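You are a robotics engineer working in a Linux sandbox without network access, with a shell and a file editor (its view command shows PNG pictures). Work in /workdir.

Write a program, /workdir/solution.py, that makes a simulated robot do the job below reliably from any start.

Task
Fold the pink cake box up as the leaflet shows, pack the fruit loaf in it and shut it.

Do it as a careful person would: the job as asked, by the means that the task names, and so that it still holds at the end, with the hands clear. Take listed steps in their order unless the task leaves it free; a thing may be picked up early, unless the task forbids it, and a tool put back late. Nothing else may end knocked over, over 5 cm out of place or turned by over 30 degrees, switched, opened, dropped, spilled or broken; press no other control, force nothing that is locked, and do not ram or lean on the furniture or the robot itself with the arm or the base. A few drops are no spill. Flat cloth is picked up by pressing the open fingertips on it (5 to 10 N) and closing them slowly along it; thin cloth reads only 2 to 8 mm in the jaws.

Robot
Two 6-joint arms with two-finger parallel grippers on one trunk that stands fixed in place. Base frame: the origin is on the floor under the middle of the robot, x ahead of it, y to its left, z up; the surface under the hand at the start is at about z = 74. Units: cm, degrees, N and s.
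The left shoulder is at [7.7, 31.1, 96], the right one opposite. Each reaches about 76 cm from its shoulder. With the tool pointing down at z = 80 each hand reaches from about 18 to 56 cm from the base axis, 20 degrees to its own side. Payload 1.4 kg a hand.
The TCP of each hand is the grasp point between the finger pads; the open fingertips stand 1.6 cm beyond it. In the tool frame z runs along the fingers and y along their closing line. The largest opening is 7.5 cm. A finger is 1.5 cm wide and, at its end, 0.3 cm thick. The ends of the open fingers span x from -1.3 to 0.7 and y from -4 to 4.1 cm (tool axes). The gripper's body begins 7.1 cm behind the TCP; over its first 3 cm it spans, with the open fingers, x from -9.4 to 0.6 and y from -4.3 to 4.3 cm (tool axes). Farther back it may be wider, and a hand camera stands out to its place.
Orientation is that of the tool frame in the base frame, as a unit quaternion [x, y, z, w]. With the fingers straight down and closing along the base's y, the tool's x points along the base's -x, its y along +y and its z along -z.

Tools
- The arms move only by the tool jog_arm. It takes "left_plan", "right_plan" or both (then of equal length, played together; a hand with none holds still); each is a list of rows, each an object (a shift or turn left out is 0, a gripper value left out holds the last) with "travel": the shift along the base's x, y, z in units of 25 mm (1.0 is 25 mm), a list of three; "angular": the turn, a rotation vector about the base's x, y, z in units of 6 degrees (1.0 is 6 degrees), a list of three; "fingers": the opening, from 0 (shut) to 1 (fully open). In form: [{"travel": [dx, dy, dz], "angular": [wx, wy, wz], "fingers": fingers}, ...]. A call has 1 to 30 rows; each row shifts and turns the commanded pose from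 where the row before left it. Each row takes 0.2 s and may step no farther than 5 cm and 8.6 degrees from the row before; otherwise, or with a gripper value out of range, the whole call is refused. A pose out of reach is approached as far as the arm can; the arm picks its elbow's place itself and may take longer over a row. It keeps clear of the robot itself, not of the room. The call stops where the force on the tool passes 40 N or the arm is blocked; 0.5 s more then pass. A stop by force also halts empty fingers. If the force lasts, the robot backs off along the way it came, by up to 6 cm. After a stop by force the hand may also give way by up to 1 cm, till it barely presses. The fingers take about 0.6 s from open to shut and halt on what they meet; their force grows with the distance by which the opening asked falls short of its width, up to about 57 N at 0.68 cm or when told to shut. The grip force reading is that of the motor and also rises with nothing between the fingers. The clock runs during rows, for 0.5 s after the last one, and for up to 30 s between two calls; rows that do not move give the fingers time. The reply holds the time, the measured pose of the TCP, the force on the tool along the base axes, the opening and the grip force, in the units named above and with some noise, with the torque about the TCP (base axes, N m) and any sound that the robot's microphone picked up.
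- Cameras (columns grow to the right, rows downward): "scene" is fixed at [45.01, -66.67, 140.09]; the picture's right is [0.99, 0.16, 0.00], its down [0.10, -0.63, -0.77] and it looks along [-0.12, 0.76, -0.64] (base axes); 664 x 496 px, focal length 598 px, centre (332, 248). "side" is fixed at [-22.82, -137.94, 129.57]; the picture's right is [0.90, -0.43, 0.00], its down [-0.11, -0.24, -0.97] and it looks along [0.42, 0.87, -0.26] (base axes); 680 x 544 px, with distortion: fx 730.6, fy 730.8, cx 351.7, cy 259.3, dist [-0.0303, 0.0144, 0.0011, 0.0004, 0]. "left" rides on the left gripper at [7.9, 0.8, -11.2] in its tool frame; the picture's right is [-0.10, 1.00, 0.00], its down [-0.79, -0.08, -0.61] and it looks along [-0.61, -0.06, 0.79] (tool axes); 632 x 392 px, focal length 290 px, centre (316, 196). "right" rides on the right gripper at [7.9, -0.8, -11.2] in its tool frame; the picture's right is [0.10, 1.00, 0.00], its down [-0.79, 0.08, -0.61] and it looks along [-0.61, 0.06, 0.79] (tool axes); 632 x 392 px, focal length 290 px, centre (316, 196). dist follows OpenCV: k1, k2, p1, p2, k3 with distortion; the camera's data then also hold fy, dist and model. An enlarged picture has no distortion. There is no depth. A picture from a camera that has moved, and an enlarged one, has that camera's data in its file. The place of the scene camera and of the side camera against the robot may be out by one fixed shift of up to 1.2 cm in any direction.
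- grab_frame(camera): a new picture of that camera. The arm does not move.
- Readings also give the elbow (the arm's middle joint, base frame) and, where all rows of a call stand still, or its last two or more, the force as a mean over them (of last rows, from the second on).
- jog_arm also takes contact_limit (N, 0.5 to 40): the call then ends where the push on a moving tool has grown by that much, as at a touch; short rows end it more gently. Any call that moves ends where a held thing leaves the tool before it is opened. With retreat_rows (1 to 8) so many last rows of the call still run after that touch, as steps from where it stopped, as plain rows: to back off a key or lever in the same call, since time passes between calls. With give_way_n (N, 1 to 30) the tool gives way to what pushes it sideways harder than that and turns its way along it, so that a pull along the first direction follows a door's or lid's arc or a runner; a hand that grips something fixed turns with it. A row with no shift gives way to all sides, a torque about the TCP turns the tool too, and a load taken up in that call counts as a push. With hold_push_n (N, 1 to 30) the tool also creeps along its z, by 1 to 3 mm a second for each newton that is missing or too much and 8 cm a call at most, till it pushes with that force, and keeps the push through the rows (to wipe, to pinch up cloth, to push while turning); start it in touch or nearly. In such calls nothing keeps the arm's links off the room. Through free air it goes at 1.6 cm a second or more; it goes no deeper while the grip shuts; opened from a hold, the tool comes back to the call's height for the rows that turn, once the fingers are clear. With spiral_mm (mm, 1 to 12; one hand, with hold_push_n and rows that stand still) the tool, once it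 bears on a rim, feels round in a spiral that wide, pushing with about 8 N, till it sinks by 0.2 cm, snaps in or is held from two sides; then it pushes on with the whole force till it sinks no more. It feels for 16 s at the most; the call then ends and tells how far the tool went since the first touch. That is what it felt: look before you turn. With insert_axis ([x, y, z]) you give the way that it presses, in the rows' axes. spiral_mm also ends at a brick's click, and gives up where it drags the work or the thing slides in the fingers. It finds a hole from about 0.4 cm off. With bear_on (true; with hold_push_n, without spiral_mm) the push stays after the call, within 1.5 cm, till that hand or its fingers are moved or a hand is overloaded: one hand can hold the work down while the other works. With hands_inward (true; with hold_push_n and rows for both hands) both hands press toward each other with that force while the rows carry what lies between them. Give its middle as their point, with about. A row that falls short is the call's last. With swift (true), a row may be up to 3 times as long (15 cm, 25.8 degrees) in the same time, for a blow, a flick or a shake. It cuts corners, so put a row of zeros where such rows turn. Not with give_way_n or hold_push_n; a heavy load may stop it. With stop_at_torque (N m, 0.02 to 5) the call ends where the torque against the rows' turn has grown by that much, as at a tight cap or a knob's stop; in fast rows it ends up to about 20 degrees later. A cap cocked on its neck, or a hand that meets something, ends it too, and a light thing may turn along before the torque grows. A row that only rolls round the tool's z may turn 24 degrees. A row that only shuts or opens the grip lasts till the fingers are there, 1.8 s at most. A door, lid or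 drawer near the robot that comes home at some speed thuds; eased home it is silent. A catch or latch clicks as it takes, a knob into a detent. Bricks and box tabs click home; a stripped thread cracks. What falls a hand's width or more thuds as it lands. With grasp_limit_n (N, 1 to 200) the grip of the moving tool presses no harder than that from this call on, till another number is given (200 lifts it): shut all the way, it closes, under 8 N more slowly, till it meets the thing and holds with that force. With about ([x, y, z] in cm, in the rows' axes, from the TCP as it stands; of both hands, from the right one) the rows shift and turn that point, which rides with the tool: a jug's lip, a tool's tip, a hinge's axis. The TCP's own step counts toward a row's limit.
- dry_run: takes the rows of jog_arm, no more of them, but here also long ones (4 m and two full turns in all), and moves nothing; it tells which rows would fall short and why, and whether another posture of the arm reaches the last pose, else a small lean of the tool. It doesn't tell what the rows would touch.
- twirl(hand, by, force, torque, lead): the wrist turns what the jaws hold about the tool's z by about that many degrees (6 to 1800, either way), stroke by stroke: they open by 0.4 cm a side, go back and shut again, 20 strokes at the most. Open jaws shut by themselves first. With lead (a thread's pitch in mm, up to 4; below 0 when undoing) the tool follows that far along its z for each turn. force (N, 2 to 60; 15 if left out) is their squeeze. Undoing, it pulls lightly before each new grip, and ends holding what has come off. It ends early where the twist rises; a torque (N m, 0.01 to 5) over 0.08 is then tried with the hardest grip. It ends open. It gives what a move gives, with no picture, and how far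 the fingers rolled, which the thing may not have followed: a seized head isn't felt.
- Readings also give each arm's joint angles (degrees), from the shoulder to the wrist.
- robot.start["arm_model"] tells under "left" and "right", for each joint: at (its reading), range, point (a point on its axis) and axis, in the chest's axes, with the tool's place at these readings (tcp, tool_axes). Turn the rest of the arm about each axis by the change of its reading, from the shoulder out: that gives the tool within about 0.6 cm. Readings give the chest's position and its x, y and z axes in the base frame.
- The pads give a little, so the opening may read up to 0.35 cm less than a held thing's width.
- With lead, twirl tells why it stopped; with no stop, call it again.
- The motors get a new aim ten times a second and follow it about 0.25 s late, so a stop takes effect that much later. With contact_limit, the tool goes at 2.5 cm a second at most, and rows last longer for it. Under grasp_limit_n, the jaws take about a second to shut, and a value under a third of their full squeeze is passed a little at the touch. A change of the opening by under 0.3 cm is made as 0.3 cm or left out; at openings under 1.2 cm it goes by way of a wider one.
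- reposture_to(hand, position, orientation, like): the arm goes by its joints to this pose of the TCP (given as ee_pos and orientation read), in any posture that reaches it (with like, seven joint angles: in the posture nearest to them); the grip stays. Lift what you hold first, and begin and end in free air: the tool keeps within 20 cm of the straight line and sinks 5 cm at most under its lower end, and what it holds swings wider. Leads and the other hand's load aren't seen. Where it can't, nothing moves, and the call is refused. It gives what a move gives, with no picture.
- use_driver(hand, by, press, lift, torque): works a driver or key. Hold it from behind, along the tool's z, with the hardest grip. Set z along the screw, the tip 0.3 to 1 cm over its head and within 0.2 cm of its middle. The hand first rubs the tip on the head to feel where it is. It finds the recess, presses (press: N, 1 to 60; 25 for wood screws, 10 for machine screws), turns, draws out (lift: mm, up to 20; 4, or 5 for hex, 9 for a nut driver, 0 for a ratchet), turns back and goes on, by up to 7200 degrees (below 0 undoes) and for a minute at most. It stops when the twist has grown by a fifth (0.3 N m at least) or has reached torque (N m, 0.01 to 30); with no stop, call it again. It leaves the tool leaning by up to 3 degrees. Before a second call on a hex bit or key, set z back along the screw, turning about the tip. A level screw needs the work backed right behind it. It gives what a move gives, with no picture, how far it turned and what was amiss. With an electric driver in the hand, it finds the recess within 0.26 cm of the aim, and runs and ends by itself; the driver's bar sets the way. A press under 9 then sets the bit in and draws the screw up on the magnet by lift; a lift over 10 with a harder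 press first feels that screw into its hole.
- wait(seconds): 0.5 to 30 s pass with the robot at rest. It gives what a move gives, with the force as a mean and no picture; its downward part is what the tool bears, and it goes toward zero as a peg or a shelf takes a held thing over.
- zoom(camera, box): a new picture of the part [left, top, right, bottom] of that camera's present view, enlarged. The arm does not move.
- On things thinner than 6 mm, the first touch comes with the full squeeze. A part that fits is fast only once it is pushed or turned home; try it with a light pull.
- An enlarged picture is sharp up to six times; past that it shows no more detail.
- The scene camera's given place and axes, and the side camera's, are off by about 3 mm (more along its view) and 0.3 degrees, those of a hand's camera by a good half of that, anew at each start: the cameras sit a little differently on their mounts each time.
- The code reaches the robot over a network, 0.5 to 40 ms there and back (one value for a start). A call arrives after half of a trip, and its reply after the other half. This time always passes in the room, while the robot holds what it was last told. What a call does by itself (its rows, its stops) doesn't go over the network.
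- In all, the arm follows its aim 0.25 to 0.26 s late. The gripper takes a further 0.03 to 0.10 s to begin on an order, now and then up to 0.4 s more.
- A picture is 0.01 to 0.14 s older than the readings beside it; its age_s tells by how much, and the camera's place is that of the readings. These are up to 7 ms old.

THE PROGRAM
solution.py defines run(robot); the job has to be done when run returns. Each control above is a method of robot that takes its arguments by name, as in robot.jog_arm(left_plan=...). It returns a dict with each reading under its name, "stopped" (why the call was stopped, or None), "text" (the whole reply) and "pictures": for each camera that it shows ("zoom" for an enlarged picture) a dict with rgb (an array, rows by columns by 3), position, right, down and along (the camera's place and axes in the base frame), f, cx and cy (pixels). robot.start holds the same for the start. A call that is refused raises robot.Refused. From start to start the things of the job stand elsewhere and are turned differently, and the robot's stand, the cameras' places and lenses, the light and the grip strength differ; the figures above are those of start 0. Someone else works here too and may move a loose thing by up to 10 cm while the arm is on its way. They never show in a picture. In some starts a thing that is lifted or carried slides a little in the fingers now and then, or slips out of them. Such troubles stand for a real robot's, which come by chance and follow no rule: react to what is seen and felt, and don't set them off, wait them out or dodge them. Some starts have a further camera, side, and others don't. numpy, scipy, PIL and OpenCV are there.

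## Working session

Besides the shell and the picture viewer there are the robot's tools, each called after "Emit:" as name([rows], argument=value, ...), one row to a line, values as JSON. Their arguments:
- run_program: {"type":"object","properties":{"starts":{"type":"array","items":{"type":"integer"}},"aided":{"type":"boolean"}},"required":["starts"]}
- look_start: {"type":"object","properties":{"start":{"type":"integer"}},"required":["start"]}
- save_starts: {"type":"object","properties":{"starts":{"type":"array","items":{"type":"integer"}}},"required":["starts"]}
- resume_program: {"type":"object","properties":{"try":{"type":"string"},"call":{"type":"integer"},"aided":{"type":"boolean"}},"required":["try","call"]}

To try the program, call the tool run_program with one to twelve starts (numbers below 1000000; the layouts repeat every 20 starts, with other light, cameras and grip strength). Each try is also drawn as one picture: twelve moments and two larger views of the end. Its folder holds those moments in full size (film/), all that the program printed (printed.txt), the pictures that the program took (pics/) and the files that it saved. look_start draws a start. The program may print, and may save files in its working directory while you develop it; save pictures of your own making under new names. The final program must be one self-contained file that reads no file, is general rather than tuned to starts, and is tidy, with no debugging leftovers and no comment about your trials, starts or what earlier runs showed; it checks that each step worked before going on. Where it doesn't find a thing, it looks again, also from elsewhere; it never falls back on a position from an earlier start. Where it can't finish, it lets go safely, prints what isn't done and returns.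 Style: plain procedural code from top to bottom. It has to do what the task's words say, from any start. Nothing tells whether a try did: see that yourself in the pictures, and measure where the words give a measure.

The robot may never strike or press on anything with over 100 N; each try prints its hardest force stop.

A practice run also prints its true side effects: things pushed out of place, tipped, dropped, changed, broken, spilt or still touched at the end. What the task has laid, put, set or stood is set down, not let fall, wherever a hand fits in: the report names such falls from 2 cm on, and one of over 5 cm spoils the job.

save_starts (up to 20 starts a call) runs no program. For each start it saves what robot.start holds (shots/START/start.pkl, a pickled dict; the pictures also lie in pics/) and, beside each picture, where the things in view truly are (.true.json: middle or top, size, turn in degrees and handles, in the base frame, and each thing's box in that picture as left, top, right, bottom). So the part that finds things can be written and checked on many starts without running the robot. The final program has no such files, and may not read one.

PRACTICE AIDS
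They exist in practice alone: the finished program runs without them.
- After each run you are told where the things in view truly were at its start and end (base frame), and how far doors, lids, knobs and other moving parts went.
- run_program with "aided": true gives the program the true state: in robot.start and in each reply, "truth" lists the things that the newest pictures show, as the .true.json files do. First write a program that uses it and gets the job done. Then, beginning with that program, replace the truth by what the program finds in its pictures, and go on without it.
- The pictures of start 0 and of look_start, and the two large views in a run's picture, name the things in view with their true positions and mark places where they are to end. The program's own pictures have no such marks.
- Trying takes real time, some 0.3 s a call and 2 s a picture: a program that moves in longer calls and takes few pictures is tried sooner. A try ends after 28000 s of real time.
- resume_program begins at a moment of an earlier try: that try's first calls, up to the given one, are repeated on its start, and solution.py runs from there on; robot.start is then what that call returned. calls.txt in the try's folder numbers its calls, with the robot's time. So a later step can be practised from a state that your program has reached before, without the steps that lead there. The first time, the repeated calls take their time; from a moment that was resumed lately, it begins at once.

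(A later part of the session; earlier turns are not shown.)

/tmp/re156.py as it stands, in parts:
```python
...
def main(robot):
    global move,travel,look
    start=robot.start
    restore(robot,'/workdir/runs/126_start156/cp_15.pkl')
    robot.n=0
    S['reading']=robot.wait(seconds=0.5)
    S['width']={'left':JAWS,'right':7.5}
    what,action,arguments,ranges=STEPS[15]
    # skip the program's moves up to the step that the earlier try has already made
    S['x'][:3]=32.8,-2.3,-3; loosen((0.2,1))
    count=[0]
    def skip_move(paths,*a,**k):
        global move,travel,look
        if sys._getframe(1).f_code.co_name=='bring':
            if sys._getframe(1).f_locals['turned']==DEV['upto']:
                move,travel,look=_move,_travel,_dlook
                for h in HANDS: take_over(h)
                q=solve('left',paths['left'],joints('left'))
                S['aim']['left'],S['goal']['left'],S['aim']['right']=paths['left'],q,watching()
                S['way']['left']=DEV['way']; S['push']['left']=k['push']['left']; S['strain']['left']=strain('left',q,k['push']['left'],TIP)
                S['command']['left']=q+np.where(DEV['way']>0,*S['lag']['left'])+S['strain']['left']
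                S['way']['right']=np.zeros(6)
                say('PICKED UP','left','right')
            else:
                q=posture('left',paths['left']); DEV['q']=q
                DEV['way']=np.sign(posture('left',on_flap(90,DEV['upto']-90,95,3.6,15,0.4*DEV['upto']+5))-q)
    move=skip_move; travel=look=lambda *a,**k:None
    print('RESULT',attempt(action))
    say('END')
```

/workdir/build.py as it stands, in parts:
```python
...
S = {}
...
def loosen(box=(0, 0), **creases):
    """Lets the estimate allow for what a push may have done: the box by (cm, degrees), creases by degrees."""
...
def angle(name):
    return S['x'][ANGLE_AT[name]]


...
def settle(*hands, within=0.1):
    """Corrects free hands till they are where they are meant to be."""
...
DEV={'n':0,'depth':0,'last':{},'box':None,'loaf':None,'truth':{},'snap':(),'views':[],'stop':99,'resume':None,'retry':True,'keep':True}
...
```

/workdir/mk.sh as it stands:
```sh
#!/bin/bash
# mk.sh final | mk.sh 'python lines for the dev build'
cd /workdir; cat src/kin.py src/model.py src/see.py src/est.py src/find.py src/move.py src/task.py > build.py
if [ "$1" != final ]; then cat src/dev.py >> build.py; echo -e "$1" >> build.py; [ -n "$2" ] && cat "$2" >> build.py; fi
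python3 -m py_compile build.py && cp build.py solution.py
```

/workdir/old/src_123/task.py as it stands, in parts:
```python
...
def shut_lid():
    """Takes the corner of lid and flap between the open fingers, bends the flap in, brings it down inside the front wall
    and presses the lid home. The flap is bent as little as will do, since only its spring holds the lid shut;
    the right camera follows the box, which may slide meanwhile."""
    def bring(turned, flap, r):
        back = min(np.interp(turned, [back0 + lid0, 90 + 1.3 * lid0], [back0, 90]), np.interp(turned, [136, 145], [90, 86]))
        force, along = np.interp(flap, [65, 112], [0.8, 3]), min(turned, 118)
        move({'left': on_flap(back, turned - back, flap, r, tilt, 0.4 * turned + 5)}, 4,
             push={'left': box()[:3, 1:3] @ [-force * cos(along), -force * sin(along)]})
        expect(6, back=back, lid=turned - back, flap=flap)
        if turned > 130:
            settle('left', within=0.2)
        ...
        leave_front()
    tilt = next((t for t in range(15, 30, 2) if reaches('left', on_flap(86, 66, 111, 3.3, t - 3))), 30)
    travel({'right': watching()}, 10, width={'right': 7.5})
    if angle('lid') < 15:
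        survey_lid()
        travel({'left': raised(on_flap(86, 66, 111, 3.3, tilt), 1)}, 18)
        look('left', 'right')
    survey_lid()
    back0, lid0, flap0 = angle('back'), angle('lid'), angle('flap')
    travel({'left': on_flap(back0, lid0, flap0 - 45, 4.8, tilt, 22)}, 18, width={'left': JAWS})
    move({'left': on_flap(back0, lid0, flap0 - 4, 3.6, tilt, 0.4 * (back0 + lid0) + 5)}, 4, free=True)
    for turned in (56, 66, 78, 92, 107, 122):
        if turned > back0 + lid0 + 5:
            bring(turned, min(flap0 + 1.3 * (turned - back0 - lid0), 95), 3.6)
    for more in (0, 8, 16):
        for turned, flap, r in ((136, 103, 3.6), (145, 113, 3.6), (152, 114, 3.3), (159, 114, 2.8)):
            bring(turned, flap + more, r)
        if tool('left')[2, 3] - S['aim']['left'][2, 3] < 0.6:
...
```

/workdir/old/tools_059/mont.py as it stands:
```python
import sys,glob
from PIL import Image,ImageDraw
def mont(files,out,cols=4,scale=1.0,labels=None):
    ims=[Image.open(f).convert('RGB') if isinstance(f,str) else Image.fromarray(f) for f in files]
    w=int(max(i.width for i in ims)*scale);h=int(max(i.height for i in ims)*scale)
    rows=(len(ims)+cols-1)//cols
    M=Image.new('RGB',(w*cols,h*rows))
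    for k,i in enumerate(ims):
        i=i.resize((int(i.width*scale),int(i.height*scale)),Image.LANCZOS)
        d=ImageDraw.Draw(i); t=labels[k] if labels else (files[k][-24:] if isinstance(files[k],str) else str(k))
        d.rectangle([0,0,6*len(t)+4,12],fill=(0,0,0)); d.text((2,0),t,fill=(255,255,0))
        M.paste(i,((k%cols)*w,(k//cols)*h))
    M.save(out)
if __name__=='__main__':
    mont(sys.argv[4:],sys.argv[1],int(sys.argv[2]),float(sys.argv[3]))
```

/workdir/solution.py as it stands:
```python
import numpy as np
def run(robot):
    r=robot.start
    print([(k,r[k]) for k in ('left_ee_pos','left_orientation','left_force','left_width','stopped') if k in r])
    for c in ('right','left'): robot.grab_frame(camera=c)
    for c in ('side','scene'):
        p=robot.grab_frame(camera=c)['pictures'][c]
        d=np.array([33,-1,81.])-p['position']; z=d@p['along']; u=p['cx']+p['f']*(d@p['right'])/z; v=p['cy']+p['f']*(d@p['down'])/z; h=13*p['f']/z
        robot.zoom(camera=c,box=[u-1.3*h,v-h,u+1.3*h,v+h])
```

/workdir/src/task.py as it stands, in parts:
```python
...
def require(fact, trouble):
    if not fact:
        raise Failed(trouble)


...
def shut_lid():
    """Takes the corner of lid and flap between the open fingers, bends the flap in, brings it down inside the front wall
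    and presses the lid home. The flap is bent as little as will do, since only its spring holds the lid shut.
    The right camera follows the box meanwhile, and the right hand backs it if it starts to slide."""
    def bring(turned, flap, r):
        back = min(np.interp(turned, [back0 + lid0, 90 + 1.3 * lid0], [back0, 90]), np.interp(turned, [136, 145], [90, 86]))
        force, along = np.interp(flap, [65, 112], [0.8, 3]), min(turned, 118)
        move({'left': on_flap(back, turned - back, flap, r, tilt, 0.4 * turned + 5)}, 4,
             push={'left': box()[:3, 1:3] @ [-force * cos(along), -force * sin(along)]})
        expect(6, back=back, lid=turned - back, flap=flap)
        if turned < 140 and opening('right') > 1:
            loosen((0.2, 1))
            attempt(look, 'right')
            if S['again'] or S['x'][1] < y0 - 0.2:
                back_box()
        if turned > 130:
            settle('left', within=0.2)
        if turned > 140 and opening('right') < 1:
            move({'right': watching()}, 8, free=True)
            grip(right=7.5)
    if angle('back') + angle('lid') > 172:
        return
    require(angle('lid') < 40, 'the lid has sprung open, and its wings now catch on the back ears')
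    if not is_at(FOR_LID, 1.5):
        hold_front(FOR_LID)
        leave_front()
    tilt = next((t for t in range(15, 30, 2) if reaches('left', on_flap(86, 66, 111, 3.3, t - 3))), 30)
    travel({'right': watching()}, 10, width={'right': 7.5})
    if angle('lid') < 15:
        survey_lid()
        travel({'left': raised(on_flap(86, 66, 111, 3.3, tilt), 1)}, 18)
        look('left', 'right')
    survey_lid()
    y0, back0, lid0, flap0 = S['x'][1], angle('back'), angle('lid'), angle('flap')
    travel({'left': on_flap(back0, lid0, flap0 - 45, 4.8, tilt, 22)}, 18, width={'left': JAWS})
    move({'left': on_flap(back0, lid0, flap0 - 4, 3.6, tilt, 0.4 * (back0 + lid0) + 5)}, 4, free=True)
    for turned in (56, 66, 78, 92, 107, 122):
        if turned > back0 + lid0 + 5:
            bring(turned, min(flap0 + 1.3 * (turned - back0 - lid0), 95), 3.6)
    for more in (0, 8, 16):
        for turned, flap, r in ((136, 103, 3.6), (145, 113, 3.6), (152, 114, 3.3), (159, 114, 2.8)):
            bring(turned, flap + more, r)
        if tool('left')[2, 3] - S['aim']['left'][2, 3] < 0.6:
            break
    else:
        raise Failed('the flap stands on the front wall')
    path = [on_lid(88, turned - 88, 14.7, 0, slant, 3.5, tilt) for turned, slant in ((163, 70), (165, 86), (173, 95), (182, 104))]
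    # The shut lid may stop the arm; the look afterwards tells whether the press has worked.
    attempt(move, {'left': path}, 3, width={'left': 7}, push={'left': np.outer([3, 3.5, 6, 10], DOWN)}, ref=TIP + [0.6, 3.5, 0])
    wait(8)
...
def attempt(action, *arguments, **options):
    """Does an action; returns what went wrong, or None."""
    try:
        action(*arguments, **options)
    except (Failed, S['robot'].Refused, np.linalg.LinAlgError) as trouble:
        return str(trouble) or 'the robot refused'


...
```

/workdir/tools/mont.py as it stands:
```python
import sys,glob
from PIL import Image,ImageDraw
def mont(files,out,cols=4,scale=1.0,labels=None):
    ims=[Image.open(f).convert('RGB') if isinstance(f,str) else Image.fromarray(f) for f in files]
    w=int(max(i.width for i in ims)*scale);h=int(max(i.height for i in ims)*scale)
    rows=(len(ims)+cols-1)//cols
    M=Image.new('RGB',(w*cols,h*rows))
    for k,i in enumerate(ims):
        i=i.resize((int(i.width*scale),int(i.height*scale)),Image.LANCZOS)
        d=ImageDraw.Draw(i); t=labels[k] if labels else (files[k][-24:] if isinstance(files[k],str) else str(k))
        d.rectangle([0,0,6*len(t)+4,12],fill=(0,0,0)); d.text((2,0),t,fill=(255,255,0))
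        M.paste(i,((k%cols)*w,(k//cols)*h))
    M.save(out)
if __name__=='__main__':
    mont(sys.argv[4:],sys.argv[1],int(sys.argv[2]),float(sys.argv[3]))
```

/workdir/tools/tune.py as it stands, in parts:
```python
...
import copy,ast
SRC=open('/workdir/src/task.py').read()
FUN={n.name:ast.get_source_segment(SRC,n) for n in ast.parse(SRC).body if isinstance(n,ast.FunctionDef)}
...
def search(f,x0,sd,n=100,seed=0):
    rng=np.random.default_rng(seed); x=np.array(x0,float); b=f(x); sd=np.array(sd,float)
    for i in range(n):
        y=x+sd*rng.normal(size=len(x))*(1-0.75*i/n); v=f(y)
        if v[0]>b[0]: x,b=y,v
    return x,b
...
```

Emit:
resume_program(try="130_start156", call=466, aided=true)

```text
start 156: the program ran to its end; ended at 751 s after 6 calls; force stops 0; side effects: cake box front is still touched; cake box lid is still touched; cake box flap is still touched; picture: runs/131_start156/film.png
truly, at the start (base frame, cm): pink cake box middle [28.7, 17.2, 74.1], turned -23.0 degrees; fruit loaf middle [34.6, -8.3, 75.5], turned -3.0 degrees; pink cake box inside top [28.7, 17.4, 74.3], turned -23.0 degrees; pink cake box lid middle [34.6, 31.1, 74.1], turned to -0.0 degrees (shut 90.0, open 0.0); pink cake box right lid wing middle [43.0, 27.8, 74.1], turned to 0.0 degrees (shut 90.0, open 0.0); pink cake box back wall middle [31.8, 24.4, 74.1], turned to -0.0 degrees (shut 90.0, open 0.0); pink cake box lid flap middle [37.4, 37.4, 74.1], turned to -0.0 degrees (shut 90.0, open 0.0); pink cake box right back ear middle [41.2, 20.3, 74.1], turned to 0.0 degrees (shut 90.0, open 0.0); pink cake box left lid wing middle [26.5, 34.9, 74.1], turned to 0.0 degrees (shut 90.0, open 0.0); pink cake box right front ear middle [35.0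, 6.0, 74.1], turned to -0.0 degrees (shut 90.0, open 0.0); pink cake box left back ear middle [22.3, 28.4, 74.1], turned to 0.0 degrees (shut 90.0, open 0.0); pink cake box inner wall middle [23.2, 4.6, 74.1], turned to 0.0 degrees (shut 90.0, open 0.0); pink cake box wall top middle [24.4, 7.3, 74.1], turned to -0.0 degrees (shut 90.0, open 0.0); pink cake box right side middle [38.1, 13.2, 74.1], turned to -0.0 degrees (shut 90.0, open 0.0); pink cake box front wall middle [25.6, 10.1, 74.1], turned to -0.0 degrees (shut 90.0, open 0.0); pink cake box left side middle [19.2, 21.3, 74.1], turned to -0.0 degrees (shut 90.0, open 0.0)
truly, at the end (base frame, cm): pink cake box middle [32.8, -2.7, 74.1], turned -3.0 degrees; fruit loaf middle [32.5, -2.6, 75.8], turned -3.0 degrees; pink cake box lid flap middle [32.7, -3.6, 85.5], turned to 118.0 degrees (shut 90.0, open 0.0); pink cake box front wall middle [32.5, -7.9, 76.8], turned to 89.5 degrees (shut 90.0, open 0.0); pink cake box inner wall middle [32.5, -7.2, 76.9], turned to 91.1 degrees (shut 90.0, open 0.0); pink cake box lid middle [32.9, -0.1, 83.4], turned to 31.0 degrees (shut 90.0, open 0.0); pink cake box wall top middle [32.5, -7.6, 79.5], turned to 88.1 degrees (shut 90.0, open 0.0); pink cake box right lid wing middle [39.9, -2.1, 82.7], turned to 93.2 degrees (shut 90.0, open 0.0); pink cake box left lid wing middle [25.7, -1.3, 82.7], turned to 92.2 degrees (shut 90.0, open 0.0); pink cake box back wall middle [33.1, 2.4, 76.8], turned to 90.5 degrees (shut 90.0, open 0.0); pink cake box right side middle [40.4, -3.2, 76.8], turned to 89.6 degrees (shut 90.0, open 0.0); pink cake box right back ear middle [37.8, 1.8, 76.8], turned to 90.1 degrees (shut 90.0, open 0.0); pink cake box left back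 ear middle [28.3, 2.2, 76.8], turned to 92.1 degrees (shut 90.0, open 0.0); pink cake box left side middle [25.1, -2.3, 76.8], turned to 89.2 degrees (shut 90.0, open 0.0)
truly, parts that move: pink cake box lid turns from 90 (shut) to 0 (open) degrees: -0 at the start, -0 to 31.4 on the way, 31 at the end; pink cake box right lid wing turns from 90 (shut) to 0 (open) degrees: 0 at the start, 0 to 93.2 on the way, 93.2 at the end; pink cake box back wall turns from 90 (shut) to 0 (open) degrees: -0 at the start, -0 to 90.5 on the way, 90.5 at the end; pink cake box lid flap turns from 90 (shut) to 0 (open) degrees: -0 at the start, -0 to 119.9 on the way, 118 at the end; pink cake box right back ear turns from 90 (shut) to 0 (open) degrees: 0 at the start, 0 to 90.1 on the way, 90.1 at the end; pink cake box left lid wing turns from 90 (shut) to 0 (open) degrees: 0 at the start, 0 to 92.2 on the way, 92.2 at the end; pink cake box right front ear turns from 90 (shut) to 0 (open) degrees: -0 at the start, -0 to -0 on the way, -0 at the end; pink cake box left back ear turns from 90 (shut) to 0 (open) degrees: 0 at the start, 0 to 92.1 on the way, 92.1 at the end
[('left_ee_pos', [32.57, -3.75, 84.94]), ('left_orientation', [0.033, 0.988, 0.032, 0.146]), ('left_force', [3.7, -1.4, 6.1]), ('left_width', 5.05), ('stopped', None)]
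```

```bash
cd /workdir && ls runs/131_start156/pics | grep png | tail -6; python3 tools/mont.py v/a.png 2 1.0 $(ls runs/131_start156/pics/*.png | tail -6 | grep -v "_side\|_scene")
```

```text
519_right.png
520_left.png
521_side.png
522_zoom.png
523_scene.png
524_zoom.png
```

View /workdir/v/a.png

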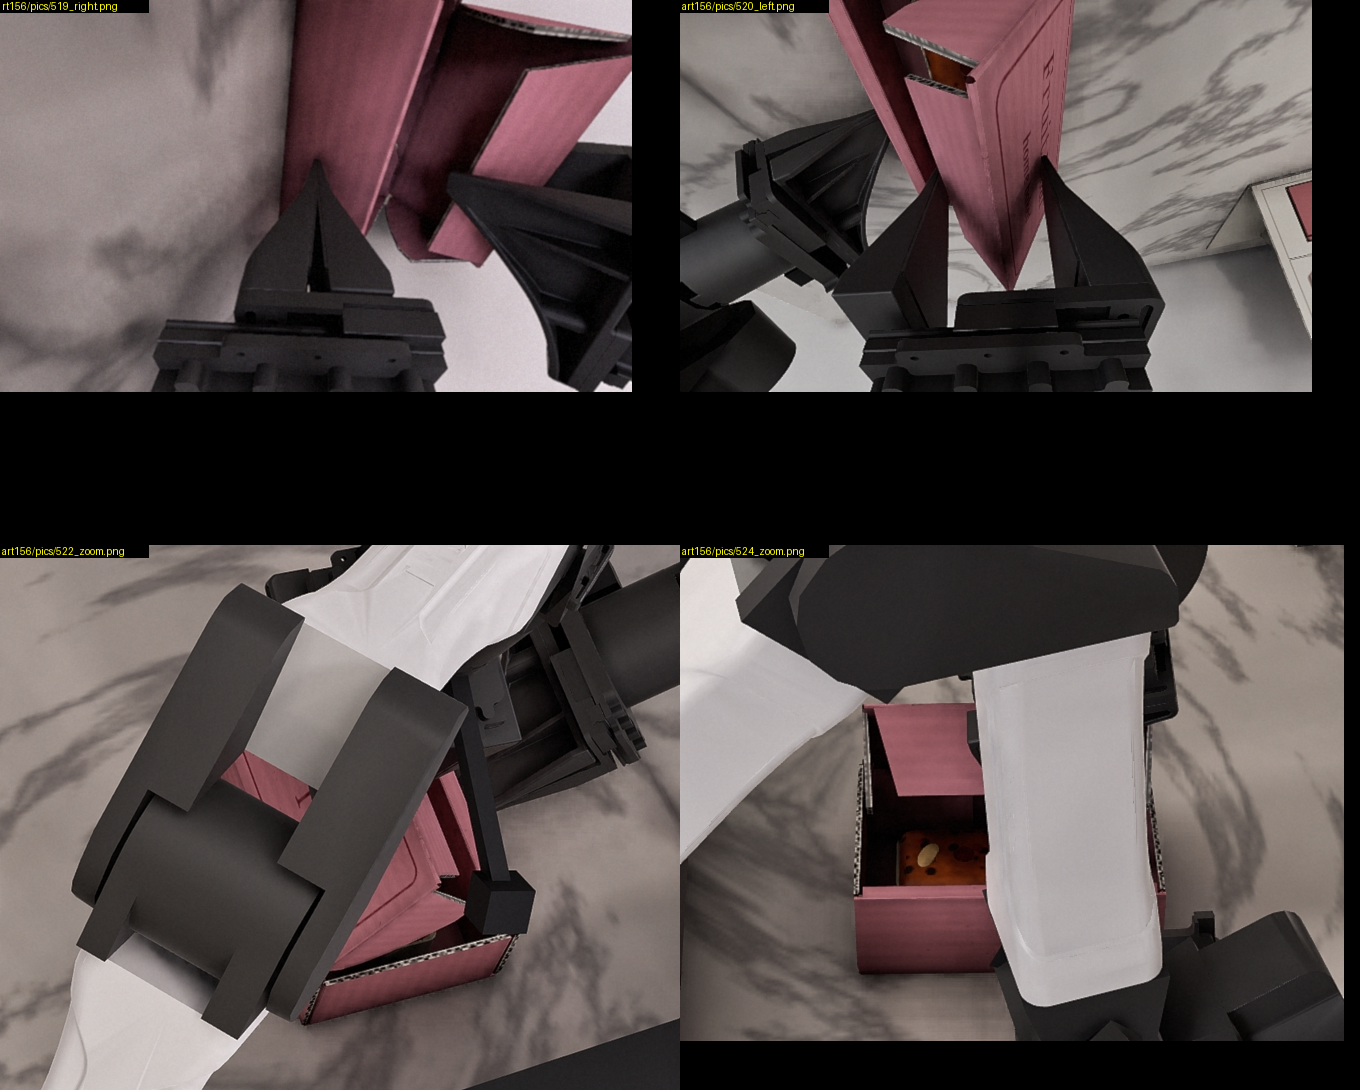

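```bash
cd /workdir && cp old/src_123/task.py src/task.py && python3 - <<'E'
p='src/task.py'; s=open(p).read()
s=s.replace('''    and presses the lid home. The flap is bent as little as will do, since only its spring holds the lid shut;
    the right camera follows the box, which may slide meanwhile."""''','''    and presses the lid home. The flap is bent as little as will do, since only its spring holds the lid shut.
    The right camera follows the box: if that is pushed along, the lid is let go before it is creased too far for a new try."""''')
s=s.replace('''            settle('left', within=0.2)
        else:
            loosen((0.2, 1))
            attempt(look, 'right')
''','''            settle('left', within=0.2)
''')
s=s.replace('''    back0, lid0, flap0 = angle('back'), angle('lid'), angle('flap')
''','''    y0, back0, lid0, flap0 = S['x'][1], angle('back'), angle('lid'), angle('flap')
''')
s=s.replace('''    for turned in (56, 66, 78, 92, 107, 122):
        if turned > back0 + lid0 + 5:
            bring(turned, min(flap0 + 1.3 * (turned - back0 - lid0), 95), 3.6)
''','''    for turned in (56, 66, 78, 92, 107, 122, 136):
        if turned > back0 + lid0 + 5:
            bring(turned, min(flap0 + 1.3 * (turned - back0 - lid0), 95 + 8 * (turned > 130)), 3.6)
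            loosen((0.2, 1))
            attempt(look, 'right')
            require(S['x'][1] > y0 - 0.25, 'the box slides instead of the lid coming down')
''')
s=s.replace("require(angle('lid') < 40,","require(angle('lid') < 32,")
open(p,'w').write(s)
E
diff old/src_123/task.py src/task.py
sed -i "s/print('RESULT',attempt(action))/print('RESULT',do_step(action,arguments,ranges))/" /tmp/re156.py
./mk.sh "DEV.update(keep=True,retry=True,fine=True,upto=122)" /tmp/re156.py
```

```text
524,525c524,525
<     and presses the lid home. The flap is bent as little as will do, since only its spring holds the lid shut;
<     the right camera follows the box, which may slide meanwhile."""
---
>     and presses the lid home. The flap is bent as little as will do, since only its spring holds the lid shut.
>     The right camera follows the box: if that is pushed along, the lid is let go before it is creased too far for a new try."""
534,536d533
<         else:
<             loosen((0.2, 1))
<             attempt(look, 'right')
539c536
<     require(angle('lid') < 40, 'the lid has sprung open, and its wings now catch on the back ears')
---
>     require(angle('lid') < 32, 'the lid has sprung open, and its wings now catch on the back ears')
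550c547
<     back0, lid0, flap0 = angle('back'), angle('lid'), angle('flap')
---
>     y0, back0, lid0, flap0 = S['x'][1], angle('back'), angle('lid'), angle('flap')
553c550
<     for turned in (56, 66, 78, 92, 107, 122):
---
>     for turned in (56, 66, 78, 92, 107, 122, 136):
555c552,555
<             bring(turned, min(flap0 + 1.3 * (turned - back0 - lid0), 95), 3.6)
---
>             bring(turned, min(flap0 + 1.3 * (turned - back0 - lid0), 95 + 8 * (turned > 130)), 3.6)
>             loosen((0.2, 1))
>             attempt(look, 'right')
>             require(S['x'][1] > y0 - 0.25, 'the box slides instead of the lid coming down')
```

Emit:
resume_program(try="123_start156", call=454, aided=true)

```text
start 156: the program ran to its end; ended at 852 s after 73 calls; force stops 0; side effects: none; picture: runs/132_start156/film.png
truly, at the start (base frame, cm): pink cake box middle [28.7, 17.2, 74.1], turned -23.0 degrees; fruit loaf middle [34.6, -8.3, 75.5], turned -3.0 degrees; pink cake box inside top [28.7, 17.4, 74.3], turned -23.0 degrees; pink cake box lid middle [34.6, 31.1, 74.1], turned to -0.0 degrees (shut 90.0, open 0.0); pink cake box right lid wing middle [43.0, 27.8, 74.1], turned to 0.0 degrees (shut 90.0, open 0.0); pink cake box back wall middle [31.8, 24.4, 74.1], turned to -0.0 degrees (shut 90.0, open 0.0); pink cake box lid flap middle [37.4, 37.4, 74.1], turned to -0.0 degrees (shut 90.0, open 0.0); pink cake box right back ear middle [41.2, 20.3, 74.1], turned to 0.0 degrees (shut 90.0, open 0.0); pink cake box left lid wing middle [26.5, 34.9, 74.1], turned to 0.0 degrees (shut 90.0, open 0.0); pink cake box right front ear middle [35.0, 6.0, 74.1], turned to -0.0 degrees (shut 90.0, open 0.0); pink cake box left back ear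 middle [22.3, 28.4, 74.1], turned to 0.0 degrees (shut 90.0, open 0.0); pink cake box inner wall middle [23.2, 4.6, 74.1], turned to 0.0 degrees (shut 90.0, open 0.0); pink cake box wall top middle [24.4, 7.3, 74.1], turned to -0.0 degrees (shut 90.0, open 0.0); pink cake box right side middle [38.1, 13.2, 74.1], turned to -0.0 degrees (shut 90.0, open 0.0); pink cake box front wall middle [25.6, 10.1, 74.1], turned to -0.0 degrees (shut 90.0, open 0.0); pink cake box left side middle [19.2, 21.3, 74.1], turned to -0.0 degrees (shut 90.0, open 0.0)
truly, at the end (base frame, cm): pink cake box middle [32.7, -2.8, 74.1], turned -2.0 degrees; fruit loaf middle [32.3, -2.7, 75.8], turned -2.0 degrees; pink cake box inside top [32.7, -2.6, 74.3], turned -2.0 degrees; pink cake box front wall middle [32.5, -8.0, 76.8], turned to 89.5 degrees (shut 90.0, open 0.0); pink cake box wall top middle [32.5, -7.7, 79.5], turned to 88.1 degrees (shut 90.0, open 0.0); pink cake box inner wall middle [32.5, -7.3, 76.9], turned to 91.1 degrees (shut 90.0, open 0.0); pink cake box lid flap middle [32.5, -6.8, 77.1], turned to 86.5 degrees (shut 90.0, open 0.0); pink cake box left side middle [25.0, -2.5, 76.8], turned to 89.7 degrees (shut 90.0, open 0.0); pink cake box left lid wing middle [25.5, -2.1, 77.6], turned to 90.8 degrees (shut 90.0, open 0.0); pink cake box lid middle [32.7, -2.1, 79.4], turned to 93.3 degrees (shut 90.0, open 0.0); pink cake box right side middle [40.3, -3.1, 76.8], turned to 89.7 degrees (shut 90.0, open 0.0); pink cake box left back ear middle [28.1, 2.2, 76.8], turned to 89.5 degrees (shut 90.0, open 0.0); pink cake box back wall middle [32.9, 2.5, 76.8], turned to 87.7 degrees (shut 90.0, open 0.0); pink cake box right back ear middle [37.6, 1.9, 76.8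], turned to 89.5 degrees (shut 90.0, open 0.0)
truly, parts that move: pink cake box lid turns from 90 (shut) to 0 (open) degrees: -0 at the start, -0 to 93.6 on the way, 93.3 at the end; pink cake box right lid wing turns from 90 (shut) to 0 (open) degrees: 0 at the start, 0 to 93.2 on the way, 92.2 at the end; pink cake box back wall turns from 90 (shut) to 0 (open) degrees: -0 at the start, -0 to 90.5 on the way, 87.7 at the end; pink cake box lid flap turns from 90 (shut) to 0 (open) degrees: -0 at the start, -0 to 119.3 on the way, 86.5 at the end; pink cake box right back ear turns from 90 (shut) to 0 (open) degrees: 0 at the start, 0 to 90.1 on the way, 89.5 at the end; pink cake box left lid wing turns from 90 (shut) to 0 (open) degrees: 0 at the start, 0 to 92.2 on the way, 90.8 at the end; pink cake box right front ear turns from 90 (shut) to 0 (open) degrees: -0 at the start, -0 to -0 on the way, -0 at the end; pink cake box left back ear turns from 90 (shut) to 0 (open) degrees: 0 at the start, 0 to 92.1 on the way, 89.5 at the end
```

```bash
cd /workdir; cut -c1-170 runs/132_start156/log.txt | grep -v "^ t \|hold_front\|slide_held\|leave_front\| r tip" | sed 's/ tilt 0//; s/inner 9[0-9]\/9[0-9]//'
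```

```text
LOOK 1 shut_lid:1418 #2 agree 73/79 err [ 0.1  0.  -0.4] back 84/90 flap 105/115 lid 30/18 cpu 0.1
TROUBLE shut_lid () the box slides instead of the lid coming down #2
 m clear_hands:1618 #5 <81 12 68> e [-0.21 -0.13 -0.04] | l tip [-0.8 2. 12.1] off [-0.4 0.5 -1.4] F [1. 2. -3.] w 6.99
 m clear_hands:1618 #6 <79 12 68> e [-0.31 -0.14 -0.04] | l tip [-1.4 2.3 15.2] off [-0.3 0.4 -1.2] F [1. 1. -2.] w 6.99
 m clear_hands:1618 #7 <47 8 68> e [-0.31 -0.14 -0.04] | l tip [-1.3 2.2 19.1] off [-0.2 0.3 -1.3] F [0. 1. -2.] w 6.99
LOOK 2 locate:True #20 agree 54/56 77/79 191/194 79/102 err [ 0.1  0.  -0.1]  cpu 26.6
LOOK 6 survey_lid:1286 #27 agree 178/181 96/109 err [ 0.1  0.  -0.1]  cpu 0.3
LOOK 8 shut_lid:1409 #32 agree 73/77 54/57 err [ 0.1 -0.  -0.1]  cpu 0.3
LOOK 10 survey_lid:1286 #36 agree 182/187 93/104 err [ 0.1 -0.  -0.1]  cpu 0.3
 m shut_lid:1413 #40 <47 8 68> e [-0.13 0. -0.04] | l tip [0.5 13.8 12.8] off [-0.1 0.2 -0.1] F [1. 1. 2.] w 5.00
 m bring:1393 #41 <55 10 82> e [-0.13 0. -0.04] | l tip [0.3 10.4 13.1] off [-0.2 0.1 -0.2] F [1. 1. -3.] w 5.00
LOOK 12 shut_lid:1418 #42 agree 88/103 err [ 0.1  0.  -0. ]  cpu 0.1
 m bring:1393 #43 <64 13 98> e [-0.14 -0.01 -0.04] | l tip [0.3 7.4 12.6] off [-0.3 0.2 -0.5] F [-3. 2. 0.] w 5.02
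LOOK 13 shut_lid:1418 #44 agree 83/87 err [ 0.1  0.  -0.1]  cpu 0.1
 m bring:1393 #45 <78 14 98> e [-0.15 -0.03 -0.04] | l tip [0.3 4.3 12.5] off [-0.3 0.4 -0.4] F [-5. 3. 1.] w 5.02
LOOK 14 shut_lid:1418 #46 agree 76/87 err [0.1 0.  0.1]  cpu 0.1
 m bring:1393 #47 <89 16 102> e [-0.14 -0.03 -0.04] | l tip [0.3 1.8 12. ] off [-0.3 0.4 -0.3] F [-3. 3. 1.] w 5.02
LOOK 15 shut_lid:1418 #48 agree 91/98 err [ 0.2  0.  -0.1]  cpu 0.1
 m bring:1393 #49 <90 25 107> e [-0.15 -0.05 -0.04] | l tip [0.4 0.3 11. ] off [-0.2 0.6 -0. ] F [-4. 4. 2.] w 5.02
LOOK 16 shut_lid:1418 #50 agree 72/79 err [ 0.2  0.  -0.3] flap 102/107 lid 30/25 cpu 0.1
 m bring:1393 #51 <90 39 112> e [-0.15 -0.03 -0.04] | l tip [0.4 -0.6 9.5] off [-0.2 0.5 0.2] F [-4. 5. 2.] w 5.02
 s bring:1397 #54 <90 44 111> e [-0.15 -0.03 -0.04] | l tip [0.5 -0.9 9.2] off [-0.1 0.1 -0. ] F [3. -6. 5.] w 5.02
LOOK 17 shut_lid:1418 #55 agree 48/54 err [ 0.2  0.  -0. ] flap 103/111 cpu 0.1
 m bring:1393 #56 <90 46 110> e [-0.15 -0.03 -0.04] | l tip [0.4 -0.8 9.1] off [-0.2 0.3 -0.1] F [-3. 5. 0.] w 5.02
 s bring:1397 #58 <90 46 110> e [-0.15 -0.03 -0.04] | l tip [0.5 -0.9 9.1] off [-0.1 0.2 -0.1] F [4. -4. 3.] w 5.02
 m bring:1393 #59 <85 57 118> e [-0.15 -0.03 -0.04] | l tip [0.4 -0.2 8. ] off [-0.2 0.4 0.1] F [-4. 5. 2.] w 5.02
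 s bring:1397 #62 <83 62 119> e [-0.15 -0.03 -0.04] | l tip [0.5 -0.2 7.8] off [-0.1 0.4 -0.1] F [0. -1. 1.] w 5.02
 m bring:1393 #63 <83 62 117> e [-0.15 -0.03 -0.04] | l tip [0.4 -0.3 7.7] off [-0.2 0.4 0.5] F [-3. 5. 3.] w 5.02
 s bring:1397 #65 <84 66 115> e [-0.05 -0.03 -0.04] | l tip [0.5 -0.6 7.3] off [-0.1 0. 0.1] F [-3. 4. 5.] w 5.02
 m bring:1393 #66 <86 74 112> e [-0.05 -0.03 -0.04] | l tip [0.6 -0.9 6.7] off [0. -0.2 0. ] F [-3. 4. 5.] w 5.02
 s bring:1397 #66 <86 74 112> e [-0.05 -0.03 -0.04] | l tip [0.6 -0.9 6.7] off [0. -0.2 0. ] F [-3. 4. 5.] w 5.02
 m shut_lid:1429 #67 <90 94 87> e [-0.05 -0.03 -0.04] | l tip [0.3 -1.4 6.1] off [-0.3 0.8 -0.2] F [0. -1. 16.] w 6.99
 w shut_lid:1430 #68 <90 94 87> e [-0.05 -0.03 -0.04]
 m let_go:931 #69 <88 93 86> e [-0.05 -0.03 -0.04] | l tip [0.6 -2.3 15.2] off [0. -0. -0.2] F [1. 1. -2.] w 6.99
LOOK 18 survey_lid:1286 #73 agree 81/86 21/24 err [ 0.  -0.  -0.3] bearL 93/90 cpu 2.3
RESULT None
END #73 <88 93 86> e [-0.02 0.03 -0.04]
```

View /workdir/runs/132_start156/film.png

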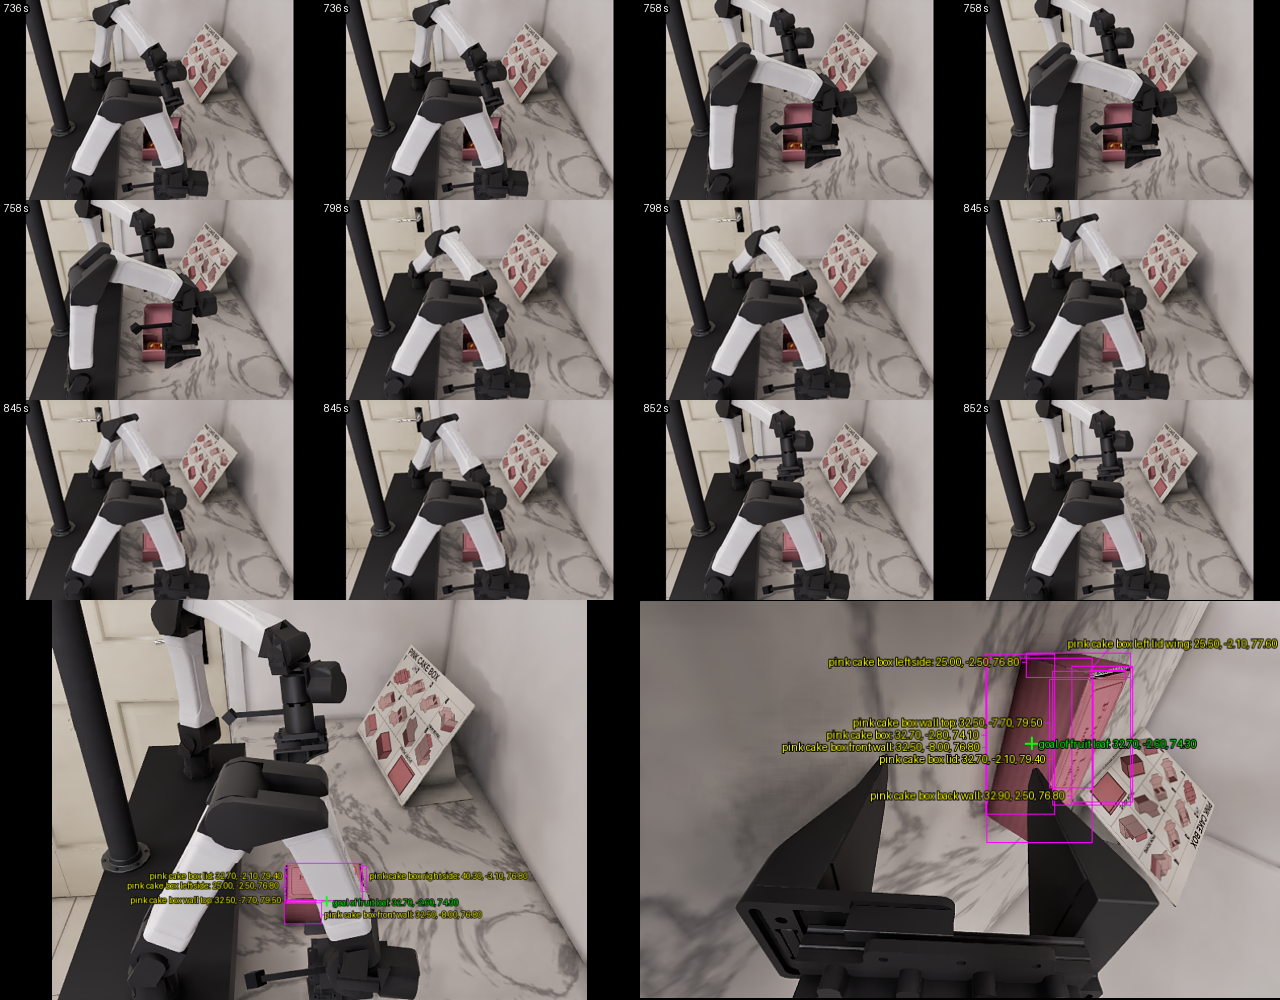

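```bash
cd /workdir && python3 - <<'E'
import re,glob,numpy as np
for f in sorted(sum((glob.glob('runs/%s*/log.txt'%a) for a in ('094','095','102','108','111','115','121')),[])):
    y=None;on=False;y0=None;d=[]
    for l in open(f):
        if l.startswith('STEP 15'): on=True
        m=re.search(r'\| box \[([^]]*)\]',l)
        if m: y=float(m[1].split()[1])
        m=re.match(r'LOOK \d+ (\w+):.*err \[([^]]*)\]',l)
        if on and m:
            e=float(m[2].split()[1])+(y or 0)
            if m[1]=='survey_lid' and not d: y0=e
            if m[1]=='bring': d.append(round(e-y0,1))
    if d: print(f.split('/')[1],min(d),max(d),end=' | ')
E
python3 - <<'E'
p='/workdir/src/task.py'; s=open(p).read()
s=s.replace('''        for turned, flap, r in ((136, 103, 3.6), (145, 113, 3.6), (152, 114, 3.3), (159, 114, 2.8)):
''','''        if more:
            bring(136, 103 + more, 3.6)
        for turned, flap, r in ((145, 113, 3.6), (152, 114, 3.3), (159, 114, 2.8)):
''')
open(p,'w').write(s)
E
echo; sed -n '/^def shut_lid/,/^# ----/p' src/task.py
```

```text
094_start11 0.0 0.0 | 094_start16 0.0 0.0 | 094_start17 0.0 0.1 | 094_start18 -0.1 -0.1 | 094_start19 0.0 0.0 | 094_start4 0.0 0.0 | 094_start6 0.0 0.0 | 095_start21 0.0 0.0 | 095_start22 0.0 0.1 | 095_start23 -0.1 0.0 | 095_start25 0.1 0.1 | 095_start27 0.0 0.0 | 095_start28 0.0 0.1 | 095_start29 -0.1 -0.1 | 095_start30 -0.1 0.0 | 095_start32 0.0 0.0 | 095_start33 -0.1 0.0 | 095_start34 -0.1 -0.1 | 095_start35 0.0 0.1 | 102_start102 0.0 0.1 | 102_start106 0.0 0.0 | 102_start108 -0.1 0.0 | 108_start113 0.0 0.1 | 111_start111 -0.1 0.0 | 
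def shut_lid():
    """Takes the corner of lid and flap between the open fingers, bends the flap in, brings it down inside the front wall
    and presses the lid home. The flap is bent as little as will do, since only its spring holds the lid shut.
    The right camera follows the box: if that is pushed along, the lid is let go before it is creased too far for a new try."""
    def bring(turned, flap, r):
        back = min(np.interp(turned, [back0 + lid0, 90 + 1.3 * lid0], [back0, 90]), np.interp(turned, [136, 145], [90, 86]))
        force, along = np.interp(flap, [65, 112], [0.8, 3]), min(turned, 118)
        move({'left': on_flap(back, turned - back, flap, r, tilt, 0.4 * turned + 5)}, 4,
             push={'left': box()[:3, 1:3] @ [-force * cos(along), -force * sin(along)]})
        expect(6, back=back, lid=turned - back, flap=flap)
        if turned > 130:
            settle('left', within=0.2)
    if angle('back') + angle('lid') > 172:
        return
    require(angle('lid') < 32, 'the lid has sprung open, and its wings now catch on the back ears')
    if not is_at(FOR_LID, 1.5):
        hold_front(FOR_LID)
        leave_front()
    tilt = next((t for t in range(15, 30, 2) if reaches('left', on_flap(86, 66, 111, 3.3, t - 3))), 30)
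    travel({'right': watching()}, 10, width={'right': 7.5})
    if angle('lid') < 15:
        survey_lid()
        travel({'left': raised(on_flap(86, 66, 111, 3.3, tilt), 1)}, 18)
        look('left', 'right')
    survey_lid()
    y0, back0, lid0, flap0 = S['x'][1], angle('back'), angle('lid'), angle('flap')
    travel({'left': on_flap(back0, lid0, flap0 - 45, 4.8, tilt, 22)}, 18, width={'left': JAWS})
    move({'left': on_flap(back0, lid0, flap0 - 4, 3.6, tilt, 0.4 * (back0 + lid0) + 5)}, 4, free=True)
    for turned in (56, 66, 78, 92, 107, 122, 136):
        if turned > back0 + lid0 + 5:
            bring(turned, min(flap0 + 1.3 * (turned - back0 - lid0), 95 + 8 * (turned > 130)), 3.6)
            loosen((0.2, 1))
            attempt(look, 'right')
            require(S['x'][1] > y0 - 0.25, 'the box slides instead of the lid coming down')
    for more in (0, 8, 16):
        if more:
            bring(136, 103 + more, 3.6)
        for turned, flap, r in ((145, 113, 3.6), (152, 114, 3.3), (159, 114, 2.8)):
            bring(turned, flap + more, r)
        if tool('left')[2, 3] - S['aim']['left'][2, 3] < 0.6:
            break
    else:
        raise Failed('the flap stands on the front wall')
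    path = [on_lid(88, turned - 88, 14.7, 0, slant, 3.5, tilt) for turned, slant in ((163, 70), (165, 86), (173, 95), (182, 104))]
    # The shut lid may stop the arm; the look afterwards tells whether the press has worked.
    attempt(move, {'left': path}, 3, width={'left': 7}, push={'left': np.outer([3, 3.5, 6, 10], DOWN)}, ref=TIP + [0.6, 3.5, 0])
    wait(8)
    let_go('left', 9)
    expect(3, back=88, lid=92, flap=88)
    loosen((0.6, 2))
    survey_lid(back=(20, 92), lid=(0, 96))
    require(angle('back') + angle('lid') > 172, 'the lid does not stay shut')


# ---------------------------------------------------------------- the loaf
```

```bash
cd /workdir && sed -n '/^STEP 2/,/^STEP 3/p' runs/126_start156/log.txt | grep -v "NOTE.*stops so far\|clear_hands" | cut -c1-230 | head -40; sed -n 135,142p src/task.py; python3 - <<'E'
import re,glob,numpy as np
out=[]
for f in sorted(sum((glob.glob('/workdir/runs/%s*/log.txt'%a) for a in ('094','095','102','118')),[])):
    F=[]
    for l in open(f):
        if l.startswith(' m drag'):
            F.append(max(np.linalg.norm([float(x) for x in m.split()]) for m in re.findall(r' F \[([^]]*)\]',l)))
    if F: out.append('%s %.0f'%(f.split('/')[-2][4:],max(F)))
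print(', '.join(out))
E
```

```text
STEP 2 place the blank #26 t29
 t place_blank:991 #28 t34 
 t drag:965 #31 t38 
 m drag:966 #32 t40 | l tip [1.5 0.7 0.3] off [-0.5 -0.2 0.1] F [-0. -0. 19.] w 0.00
 m drag:972 #33 t45 | box [36.7 5.3 -25. ] | l tip [18.7 -10.5 0.5] off [0.6 0.2 0.2] F [-9. 6. 10.] w 0.00
 m drag:973 #34 t47 | l tip [18.4 -10. 4.2] off [0.3 0.7 -0.1] F [1. -0. -3.] w 0.00
 t find_box:945 #36 t52 
LOOK 12 locate:True #40 agree 270/272 259/259 274/275 241/266 err [ 0.1 -0.  -0.4]  cpu 2.2
 t drag:965 #43 t61 
 m drag:966 #44 t63 | l tip [-6.8 6.9 0.3] off [-0.2 0.1 -0. ] F [2. 1. 17.] w 0.00 | r tip [11.2 -4.9 0.1] off [0.1 -0.2 -0.2] F [2. -1. 14.] w 0.00
  NOTE 45 stopped in row 20 (right hand): the force on the tool passed its limit at 40 N (the readings are from after the stop); the commanded pose is now the measured on
 m drag:972 #45 t68 | box [36. -1.9 -62. ] | l tip [4.2 0.5 0.7] off [0. 0. 0.] F [6. -1. 3.] w 0.00 | r tip [1.5 -21.6 0.1] off [0. 0. 0.] F [-1. -1. 0.] w 0.00
TROUBLE place_blank () stopped in row 20 (right hand): the force on the tool passed its limit at 40 N (the readings are from after the stop); the commanded pose is now the measured one #45
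 t find_box:945 #59 t86 
LOOK 16 locate:True #63 agree 292/292 217/218 194/196 230/309 err [ 0.1 -0.1 -0.4]  cpu 2.4
 t drag:965 #66 t93 
 m drag:966 #67 t95 | l tip [-9.2 3.9 0.3] off [-0. -0.2 0. ] F [1. 1. 16.] w 0.00 | r tip [11.7 0.3 0.3] off [0.3 0. 0. ] F [-1. -0. 15.] w 0.00
 m drag:972 #68 t99 | box [37.5 -0.1 -83. ] | l tip [-4.9 12.6 0.3] off [0.1 0.2 0. ] F [-9. -10. 12.] w 0.00 | r tip [9.5 -2.3 0.4] off [-0.4 0.1 0.1] F [5. 6. 9.] w 0.00
 m drag:973 #69 t101 | l tip [-4.8 12.4 4.2] off [0.2 -0.1 -0. ] F [0. 0. -2.] w 0.00 | r tip [9.9 -2.3 4.2] off [-0. 0. -0.1] F [0. -0. -3.] w 0.00
 t find_box:945 #71 t106 
LOOK 20 locate:True #75 agree 258/258 239/240 236/239 223/289 err [ 0.2 -0.2 -0.4]  cpu 2.3
 t drag:965 #78 t113 
 m drag:966 #79 t115 | l tip [-10.2 2.6 0.2] off [0. -0.3 -0.1] F [-1. -0. 14.] w 0.00 | r tip [10.6 1.8 0.3] off [-0.2 -0.2 0.1] F [-2. 1. 16.] w 0.00
 m drag:972 #80 t118 | box [38.4 -0.5 -87. ] | l tip [-9.3 5.8 0.2] off [-0.1 -0.1 -0. ] F [-4. -11. 11.] w 0.00 | r tip [11.5 2. 0.4] off [0.1 0. 0.1] F [-8. 4. 10.] w 0.00
 m drag:973 #81 t120 | l tip [-9.2 5.9 4.2] off [0. -0. -0.] F [1. -0. -3.] w 0.00 | r tip [11. 2. 4.3] off [-0.4 0. 0. ] F [1. 0. -3.] w 0.00
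 t find_box:945 #83 t124 
LOOK 24 locate:True #87 agree 268/269 231/232 239/241 226/286 err [ 0.2 -0.1 -0.2]  cpu 2.2
STEP 3 fold the right side up #87 t124
        S['x'][:3] = *(there - turn([0, 0, 1], yaw + spin)[:2, :2] @ middle[:2]), yaw + spin
        find_box()
    raise Failed('the blank does not come to the working place')


def slide_held(hand, *stops):
    """Slides the gripped box through places (x, y, yaw) on the table."""
    hold = np.linalg.inv(box()) @ S['aim'][hand]
start11 18, start16 18, start17 19, start18 16, start19 17, start4 18, start6 15, start21 16, start22 18, start23 18, start25 18, start27 17, start28 21, start29 17, start30 17, start32 16, start33 18, start34 18, start35 17, start102 20, start106 16, start108 19, start144 17
```

```bash
cd /workdir && ./mk.sh final && cp solution.py old/solution_133.py && rm -rf old/src_133 && cp -r src old/src_133 && md5sum solution.py && grep -c "DEV\|truth" solution.py; awk 'length>135' solution.py | wc -l
```

```text
6e06acaf5f2952f6b274ae484c41b4e4  solution.py
0
3
```

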